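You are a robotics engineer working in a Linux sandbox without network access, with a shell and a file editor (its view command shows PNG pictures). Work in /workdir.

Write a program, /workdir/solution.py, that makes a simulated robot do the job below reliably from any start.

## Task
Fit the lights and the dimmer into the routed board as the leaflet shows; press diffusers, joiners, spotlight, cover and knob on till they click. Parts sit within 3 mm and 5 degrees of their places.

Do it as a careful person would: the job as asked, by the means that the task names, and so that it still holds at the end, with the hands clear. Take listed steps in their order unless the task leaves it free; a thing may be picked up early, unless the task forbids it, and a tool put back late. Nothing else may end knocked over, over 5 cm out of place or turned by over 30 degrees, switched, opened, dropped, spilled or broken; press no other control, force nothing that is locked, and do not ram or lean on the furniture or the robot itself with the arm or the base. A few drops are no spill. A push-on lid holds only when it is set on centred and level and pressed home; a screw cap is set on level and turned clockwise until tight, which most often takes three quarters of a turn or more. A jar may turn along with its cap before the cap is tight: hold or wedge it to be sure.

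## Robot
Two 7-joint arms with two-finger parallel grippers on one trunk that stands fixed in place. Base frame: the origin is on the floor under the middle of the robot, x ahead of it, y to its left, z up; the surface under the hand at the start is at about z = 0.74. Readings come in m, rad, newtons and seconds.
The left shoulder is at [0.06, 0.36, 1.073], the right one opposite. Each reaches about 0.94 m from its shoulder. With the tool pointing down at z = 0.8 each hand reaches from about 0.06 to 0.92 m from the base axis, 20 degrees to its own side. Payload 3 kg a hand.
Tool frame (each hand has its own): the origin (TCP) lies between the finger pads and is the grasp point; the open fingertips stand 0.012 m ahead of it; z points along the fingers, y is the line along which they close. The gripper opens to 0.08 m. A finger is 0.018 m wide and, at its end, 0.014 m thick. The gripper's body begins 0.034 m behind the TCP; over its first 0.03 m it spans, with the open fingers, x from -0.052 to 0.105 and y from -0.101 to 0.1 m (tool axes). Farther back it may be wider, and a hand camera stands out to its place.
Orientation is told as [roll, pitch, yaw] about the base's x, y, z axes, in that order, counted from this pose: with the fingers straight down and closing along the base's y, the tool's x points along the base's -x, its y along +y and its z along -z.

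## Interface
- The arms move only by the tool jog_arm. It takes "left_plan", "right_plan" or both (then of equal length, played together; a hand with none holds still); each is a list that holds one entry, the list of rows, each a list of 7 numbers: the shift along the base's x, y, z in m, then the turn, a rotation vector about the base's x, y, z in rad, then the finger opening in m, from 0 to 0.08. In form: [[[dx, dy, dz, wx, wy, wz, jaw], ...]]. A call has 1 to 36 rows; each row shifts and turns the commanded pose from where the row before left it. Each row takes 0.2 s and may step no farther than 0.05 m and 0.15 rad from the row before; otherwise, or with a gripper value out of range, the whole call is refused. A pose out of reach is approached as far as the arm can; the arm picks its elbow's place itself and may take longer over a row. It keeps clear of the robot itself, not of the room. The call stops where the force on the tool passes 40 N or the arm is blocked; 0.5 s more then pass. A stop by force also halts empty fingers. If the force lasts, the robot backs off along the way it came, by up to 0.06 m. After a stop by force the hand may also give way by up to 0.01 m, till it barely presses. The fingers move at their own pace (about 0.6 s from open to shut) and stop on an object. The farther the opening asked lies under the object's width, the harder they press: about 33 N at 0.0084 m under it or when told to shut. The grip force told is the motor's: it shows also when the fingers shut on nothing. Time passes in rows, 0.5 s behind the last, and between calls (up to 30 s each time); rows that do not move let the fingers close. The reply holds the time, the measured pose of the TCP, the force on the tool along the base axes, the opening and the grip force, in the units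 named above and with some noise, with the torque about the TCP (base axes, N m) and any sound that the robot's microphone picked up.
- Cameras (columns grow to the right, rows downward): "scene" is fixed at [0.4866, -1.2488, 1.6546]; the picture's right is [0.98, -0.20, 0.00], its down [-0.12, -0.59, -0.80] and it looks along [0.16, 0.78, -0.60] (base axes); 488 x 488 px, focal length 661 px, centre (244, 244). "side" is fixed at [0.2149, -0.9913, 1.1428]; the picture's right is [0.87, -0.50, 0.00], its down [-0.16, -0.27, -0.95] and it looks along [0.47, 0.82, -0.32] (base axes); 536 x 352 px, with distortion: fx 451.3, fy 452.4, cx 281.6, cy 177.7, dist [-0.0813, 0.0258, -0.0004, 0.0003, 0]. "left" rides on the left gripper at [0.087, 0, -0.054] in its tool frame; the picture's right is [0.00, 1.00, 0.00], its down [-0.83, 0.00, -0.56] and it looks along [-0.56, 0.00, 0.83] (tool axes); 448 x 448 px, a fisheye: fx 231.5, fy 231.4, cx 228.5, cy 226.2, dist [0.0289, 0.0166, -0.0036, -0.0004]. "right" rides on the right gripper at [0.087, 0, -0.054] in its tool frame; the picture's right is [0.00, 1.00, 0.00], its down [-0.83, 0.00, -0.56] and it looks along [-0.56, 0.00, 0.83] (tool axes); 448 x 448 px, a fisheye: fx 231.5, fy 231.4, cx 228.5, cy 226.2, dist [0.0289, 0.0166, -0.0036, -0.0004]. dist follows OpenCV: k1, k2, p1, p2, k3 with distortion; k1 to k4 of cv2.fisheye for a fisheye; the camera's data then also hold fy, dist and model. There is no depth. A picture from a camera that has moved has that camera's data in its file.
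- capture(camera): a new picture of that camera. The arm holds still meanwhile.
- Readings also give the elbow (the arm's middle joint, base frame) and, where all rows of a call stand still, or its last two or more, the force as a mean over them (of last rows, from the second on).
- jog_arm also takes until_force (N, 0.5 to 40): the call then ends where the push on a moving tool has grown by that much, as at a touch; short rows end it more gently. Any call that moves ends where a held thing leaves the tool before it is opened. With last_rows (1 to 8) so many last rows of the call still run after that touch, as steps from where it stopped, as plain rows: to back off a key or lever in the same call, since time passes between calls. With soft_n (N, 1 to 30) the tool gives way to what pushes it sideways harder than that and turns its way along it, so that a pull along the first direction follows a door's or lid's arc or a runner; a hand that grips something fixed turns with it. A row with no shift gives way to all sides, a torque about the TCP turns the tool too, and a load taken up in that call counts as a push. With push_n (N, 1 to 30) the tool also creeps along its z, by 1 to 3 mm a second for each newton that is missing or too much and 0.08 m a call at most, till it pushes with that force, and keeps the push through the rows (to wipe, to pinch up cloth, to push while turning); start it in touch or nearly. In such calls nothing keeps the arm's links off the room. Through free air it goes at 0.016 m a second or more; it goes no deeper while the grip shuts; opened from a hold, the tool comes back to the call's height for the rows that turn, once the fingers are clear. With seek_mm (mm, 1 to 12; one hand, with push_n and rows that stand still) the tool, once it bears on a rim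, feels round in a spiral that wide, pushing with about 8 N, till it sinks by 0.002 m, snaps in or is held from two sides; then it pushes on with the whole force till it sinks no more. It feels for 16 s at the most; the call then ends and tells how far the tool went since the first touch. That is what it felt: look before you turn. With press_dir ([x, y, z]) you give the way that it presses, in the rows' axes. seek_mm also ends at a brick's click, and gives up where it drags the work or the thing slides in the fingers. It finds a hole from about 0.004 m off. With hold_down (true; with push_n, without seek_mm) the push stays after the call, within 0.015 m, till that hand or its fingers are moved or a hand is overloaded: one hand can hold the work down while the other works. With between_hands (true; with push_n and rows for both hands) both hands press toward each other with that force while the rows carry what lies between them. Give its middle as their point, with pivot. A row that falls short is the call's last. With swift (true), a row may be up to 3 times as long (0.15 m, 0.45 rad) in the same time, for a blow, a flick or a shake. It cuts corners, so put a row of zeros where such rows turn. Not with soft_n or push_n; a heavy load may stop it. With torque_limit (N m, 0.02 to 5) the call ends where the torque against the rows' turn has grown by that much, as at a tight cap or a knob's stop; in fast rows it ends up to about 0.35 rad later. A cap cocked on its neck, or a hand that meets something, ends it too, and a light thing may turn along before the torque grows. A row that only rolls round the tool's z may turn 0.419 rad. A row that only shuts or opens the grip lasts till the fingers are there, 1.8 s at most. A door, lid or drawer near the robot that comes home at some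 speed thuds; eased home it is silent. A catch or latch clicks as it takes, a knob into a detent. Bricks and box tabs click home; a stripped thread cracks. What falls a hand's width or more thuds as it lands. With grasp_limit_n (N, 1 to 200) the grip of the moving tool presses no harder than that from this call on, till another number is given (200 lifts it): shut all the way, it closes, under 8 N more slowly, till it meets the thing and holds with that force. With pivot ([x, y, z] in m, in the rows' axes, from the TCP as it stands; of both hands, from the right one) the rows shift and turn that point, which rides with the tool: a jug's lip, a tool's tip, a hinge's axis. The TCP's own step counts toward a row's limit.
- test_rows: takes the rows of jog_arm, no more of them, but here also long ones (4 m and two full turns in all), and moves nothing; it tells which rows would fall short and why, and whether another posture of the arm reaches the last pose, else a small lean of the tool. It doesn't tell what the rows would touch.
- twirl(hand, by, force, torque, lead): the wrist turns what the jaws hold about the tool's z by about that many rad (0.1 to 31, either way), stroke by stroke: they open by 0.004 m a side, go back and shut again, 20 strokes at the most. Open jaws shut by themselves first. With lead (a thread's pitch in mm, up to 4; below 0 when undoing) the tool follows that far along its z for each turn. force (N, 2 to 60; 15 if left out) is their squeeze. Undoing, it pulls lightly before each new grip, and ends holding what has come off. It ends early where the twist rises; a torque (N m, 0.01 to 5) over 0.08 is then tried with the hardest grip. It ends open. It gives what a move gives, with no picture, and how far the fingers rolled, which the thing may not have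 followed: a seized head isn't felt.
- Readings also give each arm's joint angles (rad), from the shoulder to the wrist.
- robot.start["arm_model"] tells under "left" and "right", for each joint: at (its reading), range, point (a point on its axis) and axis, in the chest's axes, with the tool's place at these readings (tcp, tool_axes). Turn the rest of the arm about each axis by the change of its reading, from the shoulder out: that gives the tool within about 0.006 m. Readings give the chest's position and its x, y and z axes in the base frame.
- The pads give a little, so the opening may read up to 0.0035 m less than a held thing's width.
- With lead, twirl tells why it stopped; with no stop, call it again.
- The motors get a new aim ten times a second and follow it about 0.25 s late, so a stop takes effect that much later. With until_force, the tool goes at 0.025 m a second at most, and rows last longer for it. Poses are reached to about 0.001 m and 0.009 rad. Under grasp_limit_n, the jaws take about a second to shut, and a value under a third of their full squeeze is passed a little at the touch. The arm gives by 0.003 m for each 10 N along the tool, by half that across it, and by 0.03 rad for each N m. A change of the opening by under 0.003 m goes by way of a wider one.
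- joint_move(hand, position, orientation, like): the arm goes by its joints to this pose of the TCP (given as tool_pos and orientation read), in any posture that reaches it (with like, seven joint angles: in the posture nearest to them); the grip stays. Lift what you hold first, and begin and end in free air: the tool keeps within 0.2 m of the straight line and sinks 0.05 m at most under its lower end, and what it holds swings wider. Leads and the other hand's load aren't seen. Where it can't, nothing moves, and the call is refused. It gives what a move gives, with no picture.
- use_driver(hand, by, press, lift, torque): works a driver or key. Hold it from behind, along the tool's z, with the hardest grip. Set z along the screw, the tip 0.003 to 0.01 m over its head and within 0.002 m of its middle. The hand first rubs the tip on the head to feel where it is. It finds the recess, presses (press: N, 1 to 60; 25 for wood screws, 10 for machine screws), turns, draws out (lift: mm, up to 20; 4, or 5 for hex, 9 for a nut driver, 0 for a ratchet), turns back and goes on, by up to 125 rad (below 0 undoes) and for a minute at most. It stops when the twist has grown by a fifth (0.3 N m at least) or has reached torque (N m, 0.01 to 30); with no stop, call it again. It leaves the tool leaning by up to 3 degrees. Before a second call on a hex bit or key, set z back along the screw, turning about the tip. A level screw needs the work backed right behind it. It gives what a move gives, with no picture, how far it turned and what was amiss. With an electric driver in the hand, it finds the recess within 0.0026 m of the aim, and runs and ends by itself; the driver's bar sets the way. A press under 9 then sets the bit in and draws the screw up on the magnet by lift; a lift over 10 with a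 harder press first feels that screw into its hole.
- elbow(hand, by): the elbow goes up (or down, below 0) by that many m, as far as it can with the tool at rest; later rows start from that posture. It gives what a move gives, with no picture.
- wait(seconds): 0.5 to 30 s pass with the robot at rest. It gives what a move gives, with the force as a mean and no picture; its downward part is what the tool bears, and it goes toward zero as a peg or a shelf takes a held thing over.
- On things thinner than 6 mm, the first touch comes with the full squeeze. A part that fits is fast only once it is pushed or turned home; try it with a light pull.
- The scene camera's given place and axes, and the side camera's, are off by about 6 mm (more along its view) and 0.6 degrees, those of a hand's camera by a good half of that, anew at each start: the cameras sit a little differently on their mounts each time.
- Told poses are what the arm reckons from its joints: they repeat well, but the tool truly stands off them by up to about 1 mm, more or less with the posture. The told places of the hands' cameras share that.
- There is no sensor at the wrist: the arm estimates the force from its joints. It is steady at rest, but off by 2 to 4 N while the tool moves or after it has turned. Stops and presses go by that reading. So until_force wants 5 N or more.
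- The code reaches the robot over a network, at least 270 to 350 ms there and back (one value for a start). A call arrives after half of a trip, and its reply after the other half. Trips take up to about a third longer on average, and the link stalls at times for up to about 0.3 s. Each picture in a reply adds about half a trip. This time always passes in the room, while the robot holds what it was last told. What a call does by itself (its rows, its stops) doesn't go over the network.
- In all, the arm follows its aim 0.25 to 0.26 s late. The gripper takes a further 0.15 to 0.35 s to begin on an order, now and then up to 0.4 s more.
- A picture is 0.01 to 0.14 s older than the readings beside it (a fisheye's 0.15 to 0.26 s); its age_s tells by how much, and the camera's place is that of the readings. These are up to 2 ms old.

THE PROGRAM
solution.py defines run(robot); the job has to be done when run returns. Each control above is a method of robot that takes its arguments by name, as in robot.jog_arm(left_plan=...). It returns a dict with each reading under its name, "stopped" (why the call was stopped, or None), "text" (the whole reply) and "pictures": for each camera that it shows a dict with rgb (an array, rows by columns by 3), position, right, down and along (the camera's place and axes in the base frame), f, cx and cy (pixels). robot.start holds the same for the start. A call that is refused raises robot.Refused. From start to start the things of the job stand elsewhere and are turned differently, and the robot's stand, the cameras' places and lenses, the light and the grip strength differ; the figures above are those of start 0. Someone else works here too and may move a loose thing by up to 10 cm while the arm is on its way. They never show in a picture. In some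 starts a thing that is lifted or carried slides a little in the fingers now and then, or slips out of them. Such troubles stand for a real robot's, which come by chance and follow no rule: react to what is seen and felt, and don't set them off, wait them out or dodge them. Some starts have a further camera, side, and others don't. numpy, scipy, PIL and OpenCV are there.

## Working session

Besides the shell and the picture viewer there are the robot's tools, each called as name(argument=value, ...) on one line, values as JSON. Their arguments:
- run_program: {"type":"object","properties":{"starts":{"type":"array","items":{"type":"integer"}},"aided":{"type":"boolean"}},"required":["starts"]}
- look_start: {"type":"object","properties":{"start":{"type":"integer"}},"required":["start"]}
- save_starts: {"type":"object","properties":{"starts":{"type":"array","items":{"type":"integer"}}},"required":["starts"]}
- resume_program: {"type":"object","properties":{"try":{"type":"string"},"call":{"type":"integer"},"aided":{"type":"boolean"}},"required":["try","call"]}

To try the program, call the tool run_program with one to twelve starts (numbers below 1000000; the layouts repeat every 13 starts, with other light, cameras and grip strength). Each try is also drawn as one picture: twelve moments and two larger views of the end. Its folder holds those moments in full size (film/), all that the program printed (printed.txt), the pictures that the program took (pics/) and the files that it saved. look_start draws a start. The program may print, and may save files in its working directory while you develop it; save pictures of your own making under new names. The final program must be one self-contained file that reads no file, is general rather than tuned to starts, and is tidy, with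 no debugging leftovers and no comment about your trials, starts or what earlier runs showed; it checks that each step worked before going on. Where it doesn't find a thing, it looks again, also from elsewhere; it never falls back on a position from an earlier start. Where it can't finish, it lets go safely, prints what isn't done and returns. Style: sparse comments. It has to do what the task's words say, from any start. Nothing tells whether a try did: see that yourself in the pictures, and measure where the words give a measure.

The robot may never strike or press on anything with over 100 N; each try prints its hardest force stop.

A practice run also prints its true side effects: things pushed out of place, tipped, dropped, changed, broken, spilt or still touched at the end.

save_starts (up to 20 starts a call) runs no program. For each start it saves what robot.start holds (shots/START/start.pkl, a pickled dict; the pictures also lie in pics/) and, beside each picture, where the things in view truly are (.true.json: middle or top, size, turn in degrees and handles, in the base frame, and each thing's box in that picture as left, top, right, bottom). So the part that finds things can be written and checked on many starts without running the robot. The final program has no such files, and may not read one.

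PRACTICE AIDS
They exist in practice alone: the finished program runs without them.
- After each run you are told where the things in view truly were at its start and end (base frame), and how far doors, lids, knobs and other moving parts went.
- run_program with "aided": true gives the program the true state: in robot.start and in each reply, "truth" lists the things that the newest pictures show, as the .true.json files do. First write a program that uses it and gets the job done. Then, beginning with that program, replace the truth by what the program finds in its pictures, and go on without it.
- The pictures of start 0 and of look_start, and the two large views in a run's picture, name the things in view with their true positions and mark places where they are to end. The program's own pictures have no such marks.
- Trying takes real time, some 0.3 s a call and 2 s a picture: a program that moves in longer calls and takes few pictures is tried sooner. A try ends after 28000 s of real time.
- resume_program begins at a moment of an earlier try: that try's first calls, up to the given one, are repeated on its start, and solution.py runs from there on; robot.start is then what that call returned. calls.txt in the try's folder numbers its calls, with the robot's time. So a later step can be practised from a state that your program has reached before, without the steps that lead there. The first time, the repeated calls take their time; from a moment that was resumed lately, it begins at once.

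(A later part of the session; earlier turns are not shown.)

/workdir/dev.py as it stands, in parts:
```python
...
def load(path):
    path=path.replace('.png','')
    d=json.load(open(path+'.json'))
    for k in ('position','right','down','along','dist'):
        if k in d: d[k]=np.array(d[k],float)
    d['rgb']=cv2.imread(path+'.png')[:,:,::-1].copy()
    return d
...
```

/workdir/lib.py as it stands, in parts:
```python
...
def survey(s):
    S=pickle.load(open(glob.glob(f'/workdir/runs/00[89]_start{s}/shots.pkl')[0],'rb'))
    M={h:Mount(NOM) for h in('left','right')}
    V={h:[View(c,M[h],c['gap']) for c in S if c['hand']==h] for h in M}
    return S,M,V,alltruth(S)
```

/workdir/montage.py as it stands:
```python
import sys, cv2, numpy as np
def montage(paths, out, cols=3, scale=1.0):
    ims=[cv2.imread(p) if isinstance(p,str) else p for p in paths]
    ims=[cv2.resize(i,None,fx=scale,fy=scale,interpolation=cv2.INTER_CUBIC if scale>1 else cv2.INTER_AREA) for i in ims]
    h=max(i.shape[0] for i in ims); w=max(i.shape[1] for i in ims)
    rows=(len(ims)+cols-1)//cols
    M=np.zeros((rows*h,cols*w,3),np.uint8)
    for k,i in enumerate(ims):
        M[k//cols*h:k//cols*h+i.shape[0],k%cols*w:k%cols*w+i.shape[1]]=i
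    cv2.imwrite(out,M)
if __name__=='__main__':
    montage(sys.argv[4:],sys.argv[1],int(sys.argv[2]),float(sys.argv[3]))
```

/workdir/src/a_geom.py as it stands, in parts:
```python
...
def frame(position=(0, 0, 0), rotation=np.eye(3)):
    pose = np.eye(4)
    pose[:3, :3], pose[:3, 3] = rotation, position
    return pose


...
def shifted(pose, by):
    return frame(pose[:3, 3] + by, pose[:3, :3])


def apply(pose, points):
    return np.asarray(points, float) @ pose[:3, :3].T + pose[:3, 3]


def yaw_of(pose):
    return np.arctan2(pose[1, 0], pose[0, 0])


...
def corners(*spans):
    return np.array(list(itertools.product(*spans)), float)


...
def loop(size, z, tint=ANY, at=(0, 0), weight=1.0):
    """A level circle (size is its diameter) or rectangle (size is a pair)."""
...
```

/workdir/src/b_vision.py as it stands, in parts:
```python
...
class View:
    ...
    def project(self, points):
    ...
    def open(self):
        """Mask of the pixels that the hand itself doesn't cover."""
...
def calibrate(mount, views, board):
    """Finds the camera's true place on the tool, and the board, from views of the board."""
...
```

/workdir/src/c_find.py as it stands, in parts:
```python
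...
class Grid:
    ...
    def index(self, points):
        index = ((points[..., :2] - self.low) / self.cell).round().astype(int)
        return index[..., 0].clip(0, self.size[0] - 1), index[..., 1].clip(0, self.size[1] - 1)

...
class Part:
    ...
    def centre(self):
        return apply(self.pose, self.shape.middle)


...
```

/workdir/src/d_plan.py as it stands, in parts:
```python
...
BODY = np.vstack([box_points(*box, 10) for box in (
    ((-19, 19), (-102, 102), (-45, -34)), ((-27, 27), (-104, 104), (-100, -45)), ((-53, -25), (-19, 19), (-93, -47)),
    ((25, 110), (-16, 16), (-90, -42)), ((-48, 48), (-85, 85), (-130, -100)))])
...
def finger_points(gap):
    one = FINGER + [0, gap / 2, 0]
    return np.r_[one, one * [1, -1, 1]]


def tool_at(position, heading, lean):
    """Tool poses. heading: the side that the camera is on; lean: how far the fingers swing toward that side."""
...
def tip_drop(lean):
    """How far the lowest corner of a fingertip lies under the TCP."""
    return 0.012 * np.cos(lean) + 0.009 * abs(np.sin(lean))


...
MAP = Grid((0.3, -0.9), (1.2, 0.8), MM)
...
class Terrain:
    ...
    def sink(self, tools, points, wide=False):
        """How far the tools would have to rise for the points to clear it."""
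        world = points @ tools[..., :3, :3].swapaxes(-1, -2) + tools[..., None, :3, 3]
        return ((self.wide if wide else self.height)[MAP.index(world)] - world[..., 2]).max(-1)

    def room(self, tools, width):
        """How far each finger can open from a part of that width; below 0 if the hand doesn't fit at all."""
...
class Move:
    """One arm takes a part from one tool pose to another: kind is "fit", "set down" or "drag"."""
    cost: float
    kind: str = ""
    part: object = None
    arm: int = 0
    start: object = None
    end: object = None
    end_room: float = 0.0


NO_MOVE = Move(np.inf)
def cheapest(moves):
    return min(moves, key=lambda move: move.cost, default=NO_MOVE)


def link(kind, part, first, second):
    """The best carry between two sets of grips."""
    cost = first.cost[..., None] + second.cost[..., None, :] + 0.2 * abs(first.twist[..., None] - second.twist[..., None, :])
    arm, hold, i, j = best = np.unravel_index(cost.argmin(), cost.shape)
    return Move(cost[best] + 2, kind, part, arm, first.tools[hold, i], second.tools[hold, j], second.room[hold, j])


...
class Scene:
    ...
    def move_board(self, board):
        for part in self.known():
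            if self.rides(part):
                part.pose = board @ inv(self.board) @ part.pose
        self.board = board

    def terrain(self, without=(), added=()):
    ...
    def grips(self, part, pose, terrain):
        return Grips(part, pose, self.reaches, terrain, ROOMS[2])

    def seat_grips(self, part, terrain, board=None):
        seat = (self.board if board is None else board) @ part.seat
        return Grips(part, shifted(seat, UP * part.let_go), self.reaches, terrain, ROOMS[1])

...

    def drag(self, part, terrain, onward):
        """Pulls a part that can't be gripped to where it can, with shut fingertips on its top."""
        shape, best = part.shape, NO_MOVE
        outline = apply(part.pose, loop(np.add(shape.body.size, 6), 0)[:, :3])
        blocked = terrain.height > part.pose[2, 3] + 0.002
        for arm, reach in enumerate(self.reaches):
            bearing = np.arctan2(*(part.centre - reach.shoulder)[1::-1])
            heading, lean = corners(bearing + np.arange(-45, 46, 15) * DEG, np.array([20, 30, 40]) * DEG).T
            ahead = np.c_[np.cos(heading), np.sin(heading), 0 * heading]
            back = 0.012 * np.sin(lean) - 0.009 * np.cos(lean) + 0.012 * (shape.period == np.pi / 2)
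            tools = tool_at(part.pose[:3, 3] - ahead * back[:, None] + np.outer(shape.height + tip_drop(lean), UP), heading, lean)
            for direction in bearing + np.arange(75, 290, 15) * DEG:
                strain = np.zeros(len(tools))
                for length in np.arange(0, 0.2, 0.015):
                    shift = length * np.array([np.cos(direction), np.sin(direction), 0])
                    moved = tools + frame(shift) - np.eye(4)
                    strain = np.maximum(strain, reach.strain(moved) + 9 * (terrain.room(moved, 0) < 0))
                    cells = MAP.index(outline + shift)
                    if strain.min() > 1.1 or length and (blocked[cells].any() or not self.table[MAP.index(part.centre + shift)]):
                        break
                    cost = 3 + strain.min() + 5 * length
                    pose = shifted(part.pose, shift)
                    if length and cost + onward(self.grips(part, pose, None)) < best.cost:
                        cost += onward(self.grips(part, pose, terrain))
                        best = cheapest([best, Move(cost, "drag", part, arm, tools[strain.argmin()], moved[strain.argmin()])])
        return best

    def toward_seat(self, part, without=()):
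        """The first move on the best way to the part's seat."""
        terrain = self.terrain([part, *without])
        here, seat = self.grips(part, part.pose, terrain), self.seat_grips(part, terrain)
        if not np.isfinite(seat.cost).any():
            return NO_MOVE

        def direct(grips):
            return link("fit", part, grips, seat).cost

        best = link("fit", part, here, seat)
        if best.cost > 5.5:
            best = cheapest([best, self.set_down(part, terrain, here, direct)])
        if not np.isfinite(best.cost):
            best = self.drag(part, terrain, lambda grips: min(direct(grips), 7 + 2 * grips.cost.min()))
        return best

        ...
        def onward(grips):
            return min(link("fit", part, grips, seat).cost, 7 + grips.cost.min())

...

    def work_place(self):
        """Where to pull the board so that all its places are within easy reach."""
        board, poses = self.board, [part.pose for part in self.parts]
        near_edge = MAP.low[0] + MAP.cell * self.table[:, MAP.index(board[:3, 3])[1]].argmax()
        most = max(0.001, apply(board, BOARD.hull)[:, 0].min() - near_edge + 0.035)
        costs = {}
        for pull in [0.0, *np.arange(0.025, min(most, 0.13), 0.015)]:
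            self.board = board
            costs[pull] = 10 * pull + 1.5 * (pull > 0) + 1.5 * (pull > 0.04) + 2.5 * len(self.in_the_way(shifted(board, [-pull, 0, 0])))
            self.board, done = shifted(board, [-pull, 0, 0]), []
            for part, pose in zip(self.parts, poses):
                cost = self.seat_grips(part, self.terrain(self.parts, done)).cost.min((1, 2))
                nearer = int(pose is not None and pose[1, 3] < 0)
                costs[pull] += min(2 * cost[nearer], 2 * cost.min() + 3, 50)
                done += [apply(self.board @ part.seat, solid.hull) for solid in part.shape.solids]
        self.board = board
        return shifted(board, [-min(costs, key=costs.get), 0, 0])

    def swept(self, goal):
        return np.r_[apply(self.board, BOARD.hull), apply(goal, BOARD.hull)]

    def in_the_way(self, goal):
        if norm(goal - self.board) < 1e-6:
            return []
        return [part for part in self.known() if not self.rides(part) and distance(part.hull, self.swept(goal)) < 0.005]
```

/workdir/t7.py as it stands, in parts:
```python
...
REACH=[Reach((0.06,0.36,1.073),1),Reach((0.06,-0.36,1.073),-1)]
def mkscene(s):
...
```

View /workdir/v/a.png

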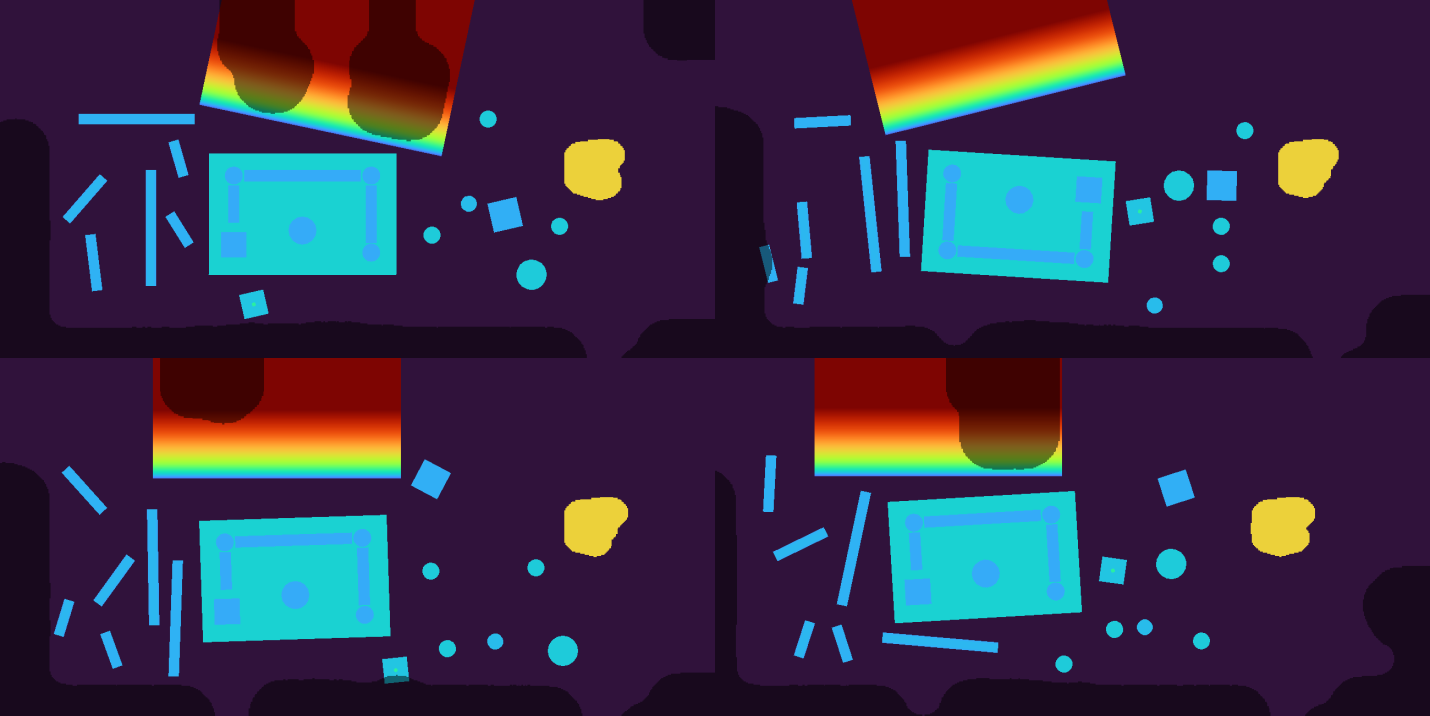

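```bash
cd /workdir; python - <<'EOF'
p='/workdir/src/d_plan.py'; s=open(p).read()
a=s.index('    def drag(self'); b=s.index('    def toward_seat')
s=s[:a]+'''    def drag(self, part, terrain, onward):
        """Pulls a part that can't be gripped to where it can, with both fingertips or one of them on its top."""
        shape, best = part.shape, NO_MOVE
        outline = apply(part.pose, loop(np.add(shape.body.size, 6), 0)[:, :3])
        blocked = terrain.height > part.pose[2, 3] + 0.002
        for (arm, reach), finger in itertools.product(enumerate(self.reaches), (0, -1, 1)):
            bearing, gap = np.arctan2(*(part.centre - reach.shoulder)[1::-1]), 0.078 * abs(finger)
            heading, lean = corners(bearing + np.arange(-45, 46, 15) * DEG, np.array([20, 30, 40]) * DEG).T
            tools = tool_at(part.pose[:3, 3] + np.outer(shape.height + tip_drop(lean), UP), heading, lean)
            back = 0.012 * np.sin(lean) - 0.009 * np.cos(lean) + 0.012 * (shape.period == np.pi / 2)
            tools[:, :3, 3] += tools[:, :3, 1] * finger * (gap / 2 + 0.007) - np.cross(UP, tools[:, :3, 1]) * back[:, None]
            for direction in bearing + np.arange(75, 290, 15) * DEG:
                strain = np.zeros(len(tools))
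                for length in np.arange(0, 0.2, 0.015):
                    shift = length * np.array([np.cos(direction), np.sin(direction), 0])
                    moved, pose = tools + frame(shift) - np.eye(4), shifted(part.pose, shift)
                    strain = np.maximum(strain, reach.strain(moved))
                    free = np.flatnonzero(strain < 1.1)
                    strain[free] += 9 * (np.maximum(terrain.sink(moved[free], BODY, True),
                                                    terrain.sink(moved[free], finger_points(gap)[::2], True)) > 0)
                    if strain.min() > 1.1 or length and (blocked[MAP.index(outline + shift)].any()
                                                         or not self.table[MAP.index(pose[:3, 3])]):
                        break
                    cost, k = 3 + abs(finger) + strain.min() + 5 * length, strain.argmin()
                    if length and cost + onward(self.grips(part, pose, None)) < best.cost:
                        cost += onward(self.grips(part, pose, terrain))
                        best = cheapest([best, Move(cost, "drag", part, arm, tools[k], moved[k], gap)])
        return best

'''+s[b:]
s=s.replace('''    end_room: float = 0.0
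''','''    end_gap: float = 0.0
''')
s=s.replace('''    return Move(cost[best] + 2, kind, part, arm, first.tools[hold, i], second.tools[hold, j], second.room[hold, j])''',
'''    return Move(cost[best] + 2, kind, part, arm, first.tools[hold, i], second.tools[hold, j],
                part.shape.width + 2 * second.room[hold, j])''')
a=s.index('    def work_place'); b=s.index('    def swept')
s=s[:a]+'''    def work_place(self):
        """Where to pull the board so that all its places are within easy reach."""
        board, costs = self.board, {}
        edge = MAP.low[0] + MAP.cell * self.table[:, MAP.index(board[:3, 3])[1]].argmax()
        margin = apply(board, BOARD.hull)[:, 0].min() - edge
        for pull in [0.0, *np.arange(0.025, min(margin + 0.068, 0.135), 0.015)]:
            goal = shifted(board, [-pull, 0, 0])
            costs[pull] = 10 * pull + 2 * (pull > 0) + 40 * max(0, pull - margin - 0.015) + 2.5 * len(self.in_the_way(goal))
            self.board, done = goal, []
            for part in self.parts:
                cost = self.seat_grips(part, self.terrain(self.parts, done)).cost.min((1, 2))
                nearer = int(part.shape.period != np.pi if part.pose is None else part.pose[1, 3] < 0)
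                costs[pull] += min(2 * cost[nearer], 2 * cost.min() + 3, 50)
                done += [apply(goal @ part.seat, solid.hull) for solid in part.shape.solids]
            self.board = board
        return shifted(board, [-min(costs, key=costs.get), 0, 0])

'''+s[b:]
open(p,'w').write(s)
EOF
python t7.py 0 15 17 19 21 22 23
```

```text
== layout 2 board [ 0.74 -0.05] 1 pull 0.070 [] 0.6s
   fit medium light bar L c5.2 l30 (0.79 0.28 h   0)>(0.79 -0.02 h -89) st 0.53 0.88 0.0s
   fit joiner R c4.8 l40 (0.94 -0.36 h  -7)>(0.54 0.02 h 136) st 0.90 0.00 0.0s
== layout 4 board [ 0.74 -0.08] -179 pull 0.070 [] 0.6s
   set down short light bar L c4.7 l10 (0.82 0.29 h  22)>(0.63 0.09 h -29) st 0.00 0.00 0.3s
   drag short diffuser L c11.6 l40 (0.93 0.28 h  10)>(0.78 0.26 h  10) st 0.83 0.83 0.2s
   set down short diffuser L c4.5 l10 (0.78 0.26 h 125)>(0.65 0.10 h 121) st 0.10 0.00 0.4s
== layout 6 board [ 0.76 -0.05] -90 pull 0.130 ['dimmer module'] 1.2s
   set down dimmer module R c4.4 l20 (0.60 0.04 h-167)>(0.63 -0.29 h 150) st 0.00 0.00
   set down short diffuser L c4.6 l30 (0.86 0.17 h  16)>(0.84 0.11 h  -0) st 0.06 0.00 0.5s
   drag long light bar L c7.9 l40 (0.93 0.25 h  -7)>(0.85 0.36 h  -7) st 0.88 0.69 0.1s
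  FAIL joiner
== layout 8 board [ 0.76 -0.05] 86 pull 0.085 [] 1.1s
   drag medium light bar L c6.7 l40 (0.93 0.30 h  -4)>(0.82 0.31 h  -4) st 0.64 0.84 0.1s
   drag joiner R c8.1 l40 (0.92 -0.42 h  -7)>(0.87 -0.36 h  -7) st 0.36 0.57 0.1s
== layout 9 board [0.77 0.05] -88 pull 0.040 ['dimmer module'] 1.1s
   set down dimmer module R c4.5 l20 (0.61 -0.06 h -66)>(0.70 -0.19 h-118) st 0.00 0.00
== layout 10 board [0.76 0.06] -89 pull 0.100 ['long light bar', 'joiner', 'dimmer cover'] 1.2s
   set down long light bar R c6.4 l0 (0.59 0.19 h-104)>(0.77 -0.27 h -89) st 0.28 0.00
   set down joiner R c4.3 l10 (0.60 -0.02 h -50)>(0.67 -0.27 h -74) st 0.00 0.00
   set down dimmer cover R c4.4 l20 (0.60 -0.12 h-178)>(0.63 -0.36 h 151) st 0.00 0.00
   drag medium light bar L c5.6 l40 (0.88 0.40 h  48)>(0.82 0.38 h  48) st 0.00 0.01 0.3s
```

```bash
cd /workdir; cat > t8.py <<'EOF'
from t7 import *
sc=mkscene(19); sc.move_board(shifted(sc.board,[-0.13,0,0]))
for p in sc.parts:
    if p.name=='joiner':
        print(p.centre); t=sc.terrain([p]); print(sc.grips(p,p.pose,t).cost.min((1,2)), sc.grips(p,p.pose,None).cost.min((1,2)))
        if p.centre[0]>0.9:
            reach=REACH[1]
            for finger in (0,-1,1):
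                shape=p.shape; gap=0.078*abs(finger); bearing=np.arctan2(*(p.centre - reach.shoulder)[1::-1])
                heading, lean = corners(bearing + np.arange(-45, 46, 15) * DEG, np.array([30,40]) * DEG).T
                tools = tool_at(p.pose[:3, 3] + np.outer(shape.height + tip_drop(lean), UP), heading, lean)
                tools[:, :3, 3] += tools[:, :3, 1] * finger * (gap / 2 + 0.007)
                print(finger,reach.strain(tools),'\n',t.sink(tools,BODY,True)*1e3,t.sink(tools,finger_points(gap),True)*1e3)
            print(sc.drag(p,t,lambda g:g.cost.min()).cost)
EOF
python t8.py
```

```text
[ 0.74 -0.52  0.75]
[ inf 0.02] [ inf 0.02]
[ 0.93 -0.39  0.75]
[inf inf] [ inf 1.01]
0 [1.55 1.29 1.24 0.93 1.06 0.76 1.   0.71 1.06 1.26 2.09 2.15 1.58 1.29] 
 [222.41 225.75 206.51 194.52 149.83 136.61 102.25  86.87  59.54  44.16   9.91 -14.08 155.54 -34.91] [-18. -18. -18. -18. -18. -18. -18. -18. -18. -18. -18. -18. -18. -18.]
-1 [2.42 2.16 1.87 1.56 1.4  1.09 1.04 0.74 0.78 0.98 1.91 2.33 1.7  1.25] 
 [227.16 233.19 217.66 214.87 157.68 144.46 169.9  150.21 160.46 134.88 155.73 107.68 119.6   80.95] [262.   262.   260.2  262.   226.3  225.89 174.79 172.68 124.84 124.42  79.33  78.91  30.16  27.59]
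1 [0.72 0.45 0.66 0.35 0.78 0.48 1.04 0.74 1.4  1.52 2.26 1.98 2.42 2.16] 
 [157.05 163.89 122.51 127.63  52.41  57.08  52.4   63.19  14.51  31.82 -11.48  25.53 -47.1  -34.91] [-18. -18. -18. -18. -18. -18. -18. -18. -18. -18. -18. -18. -18. -18.]
inf
[ 0.72 -0.29  0.75]
[ inf 0.02] [ inf 0.02]
```

```bash
cd /workdir; cat > t8.py <<'EOF'
from lib import *
ims=[]
for s in (19,21,14,13):
    S,M,V,T=survey(s); B,lf,top,red,T=pickle.load(open(f'/tmp/sc{s}.pkl','rb'))
    for h in M: calibrate(M[h],V[h][1:],B)
    print(s,lf[:2,3],yaw_of(lf)/DEG,set(t['name'] for t in T))
    for v in (V['right'][-1],V['right'][-3],V['left'][-1]):
        im=v.rgb[:,:,::-1].astype(np.uint8).copy()
        t=np.linspace(0,1,40)[:,None]
        C=np.array([[0.008,-.21,0],[0.008,.21,0],[0.008+.265*.488,.21,.265],[0.008+.265*.488,-.21,.265]])
        for a,b in zip(C,np.roll(C,1,0)):
            for q in v.project(apply(lf,a*t+b*(1-t))): cv2.circle(im,tuple(q.round().astype(int).tolist()),1,(0,0,255),-1)
        ims.append(im)
montage(ims,'v/a.png',3,0.85)
EOF
python t8.py | cut -c1-60
```

```text
19 [ 0.92 -0.08] -12.0 {'dimmer cover', 'short diffuser', 'b
21 [ 0.96 -0.03] 14.0 {'dimmer cover', 'short diffuser', 'bl
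14 [ 0.93 -0.  ] 0.0 {'dimmer cover', 'short diffuser', 'bla
13 [ 0.94 -0.24] 10.0 {'dimmer cover', 'short diffuser', 'bl
```

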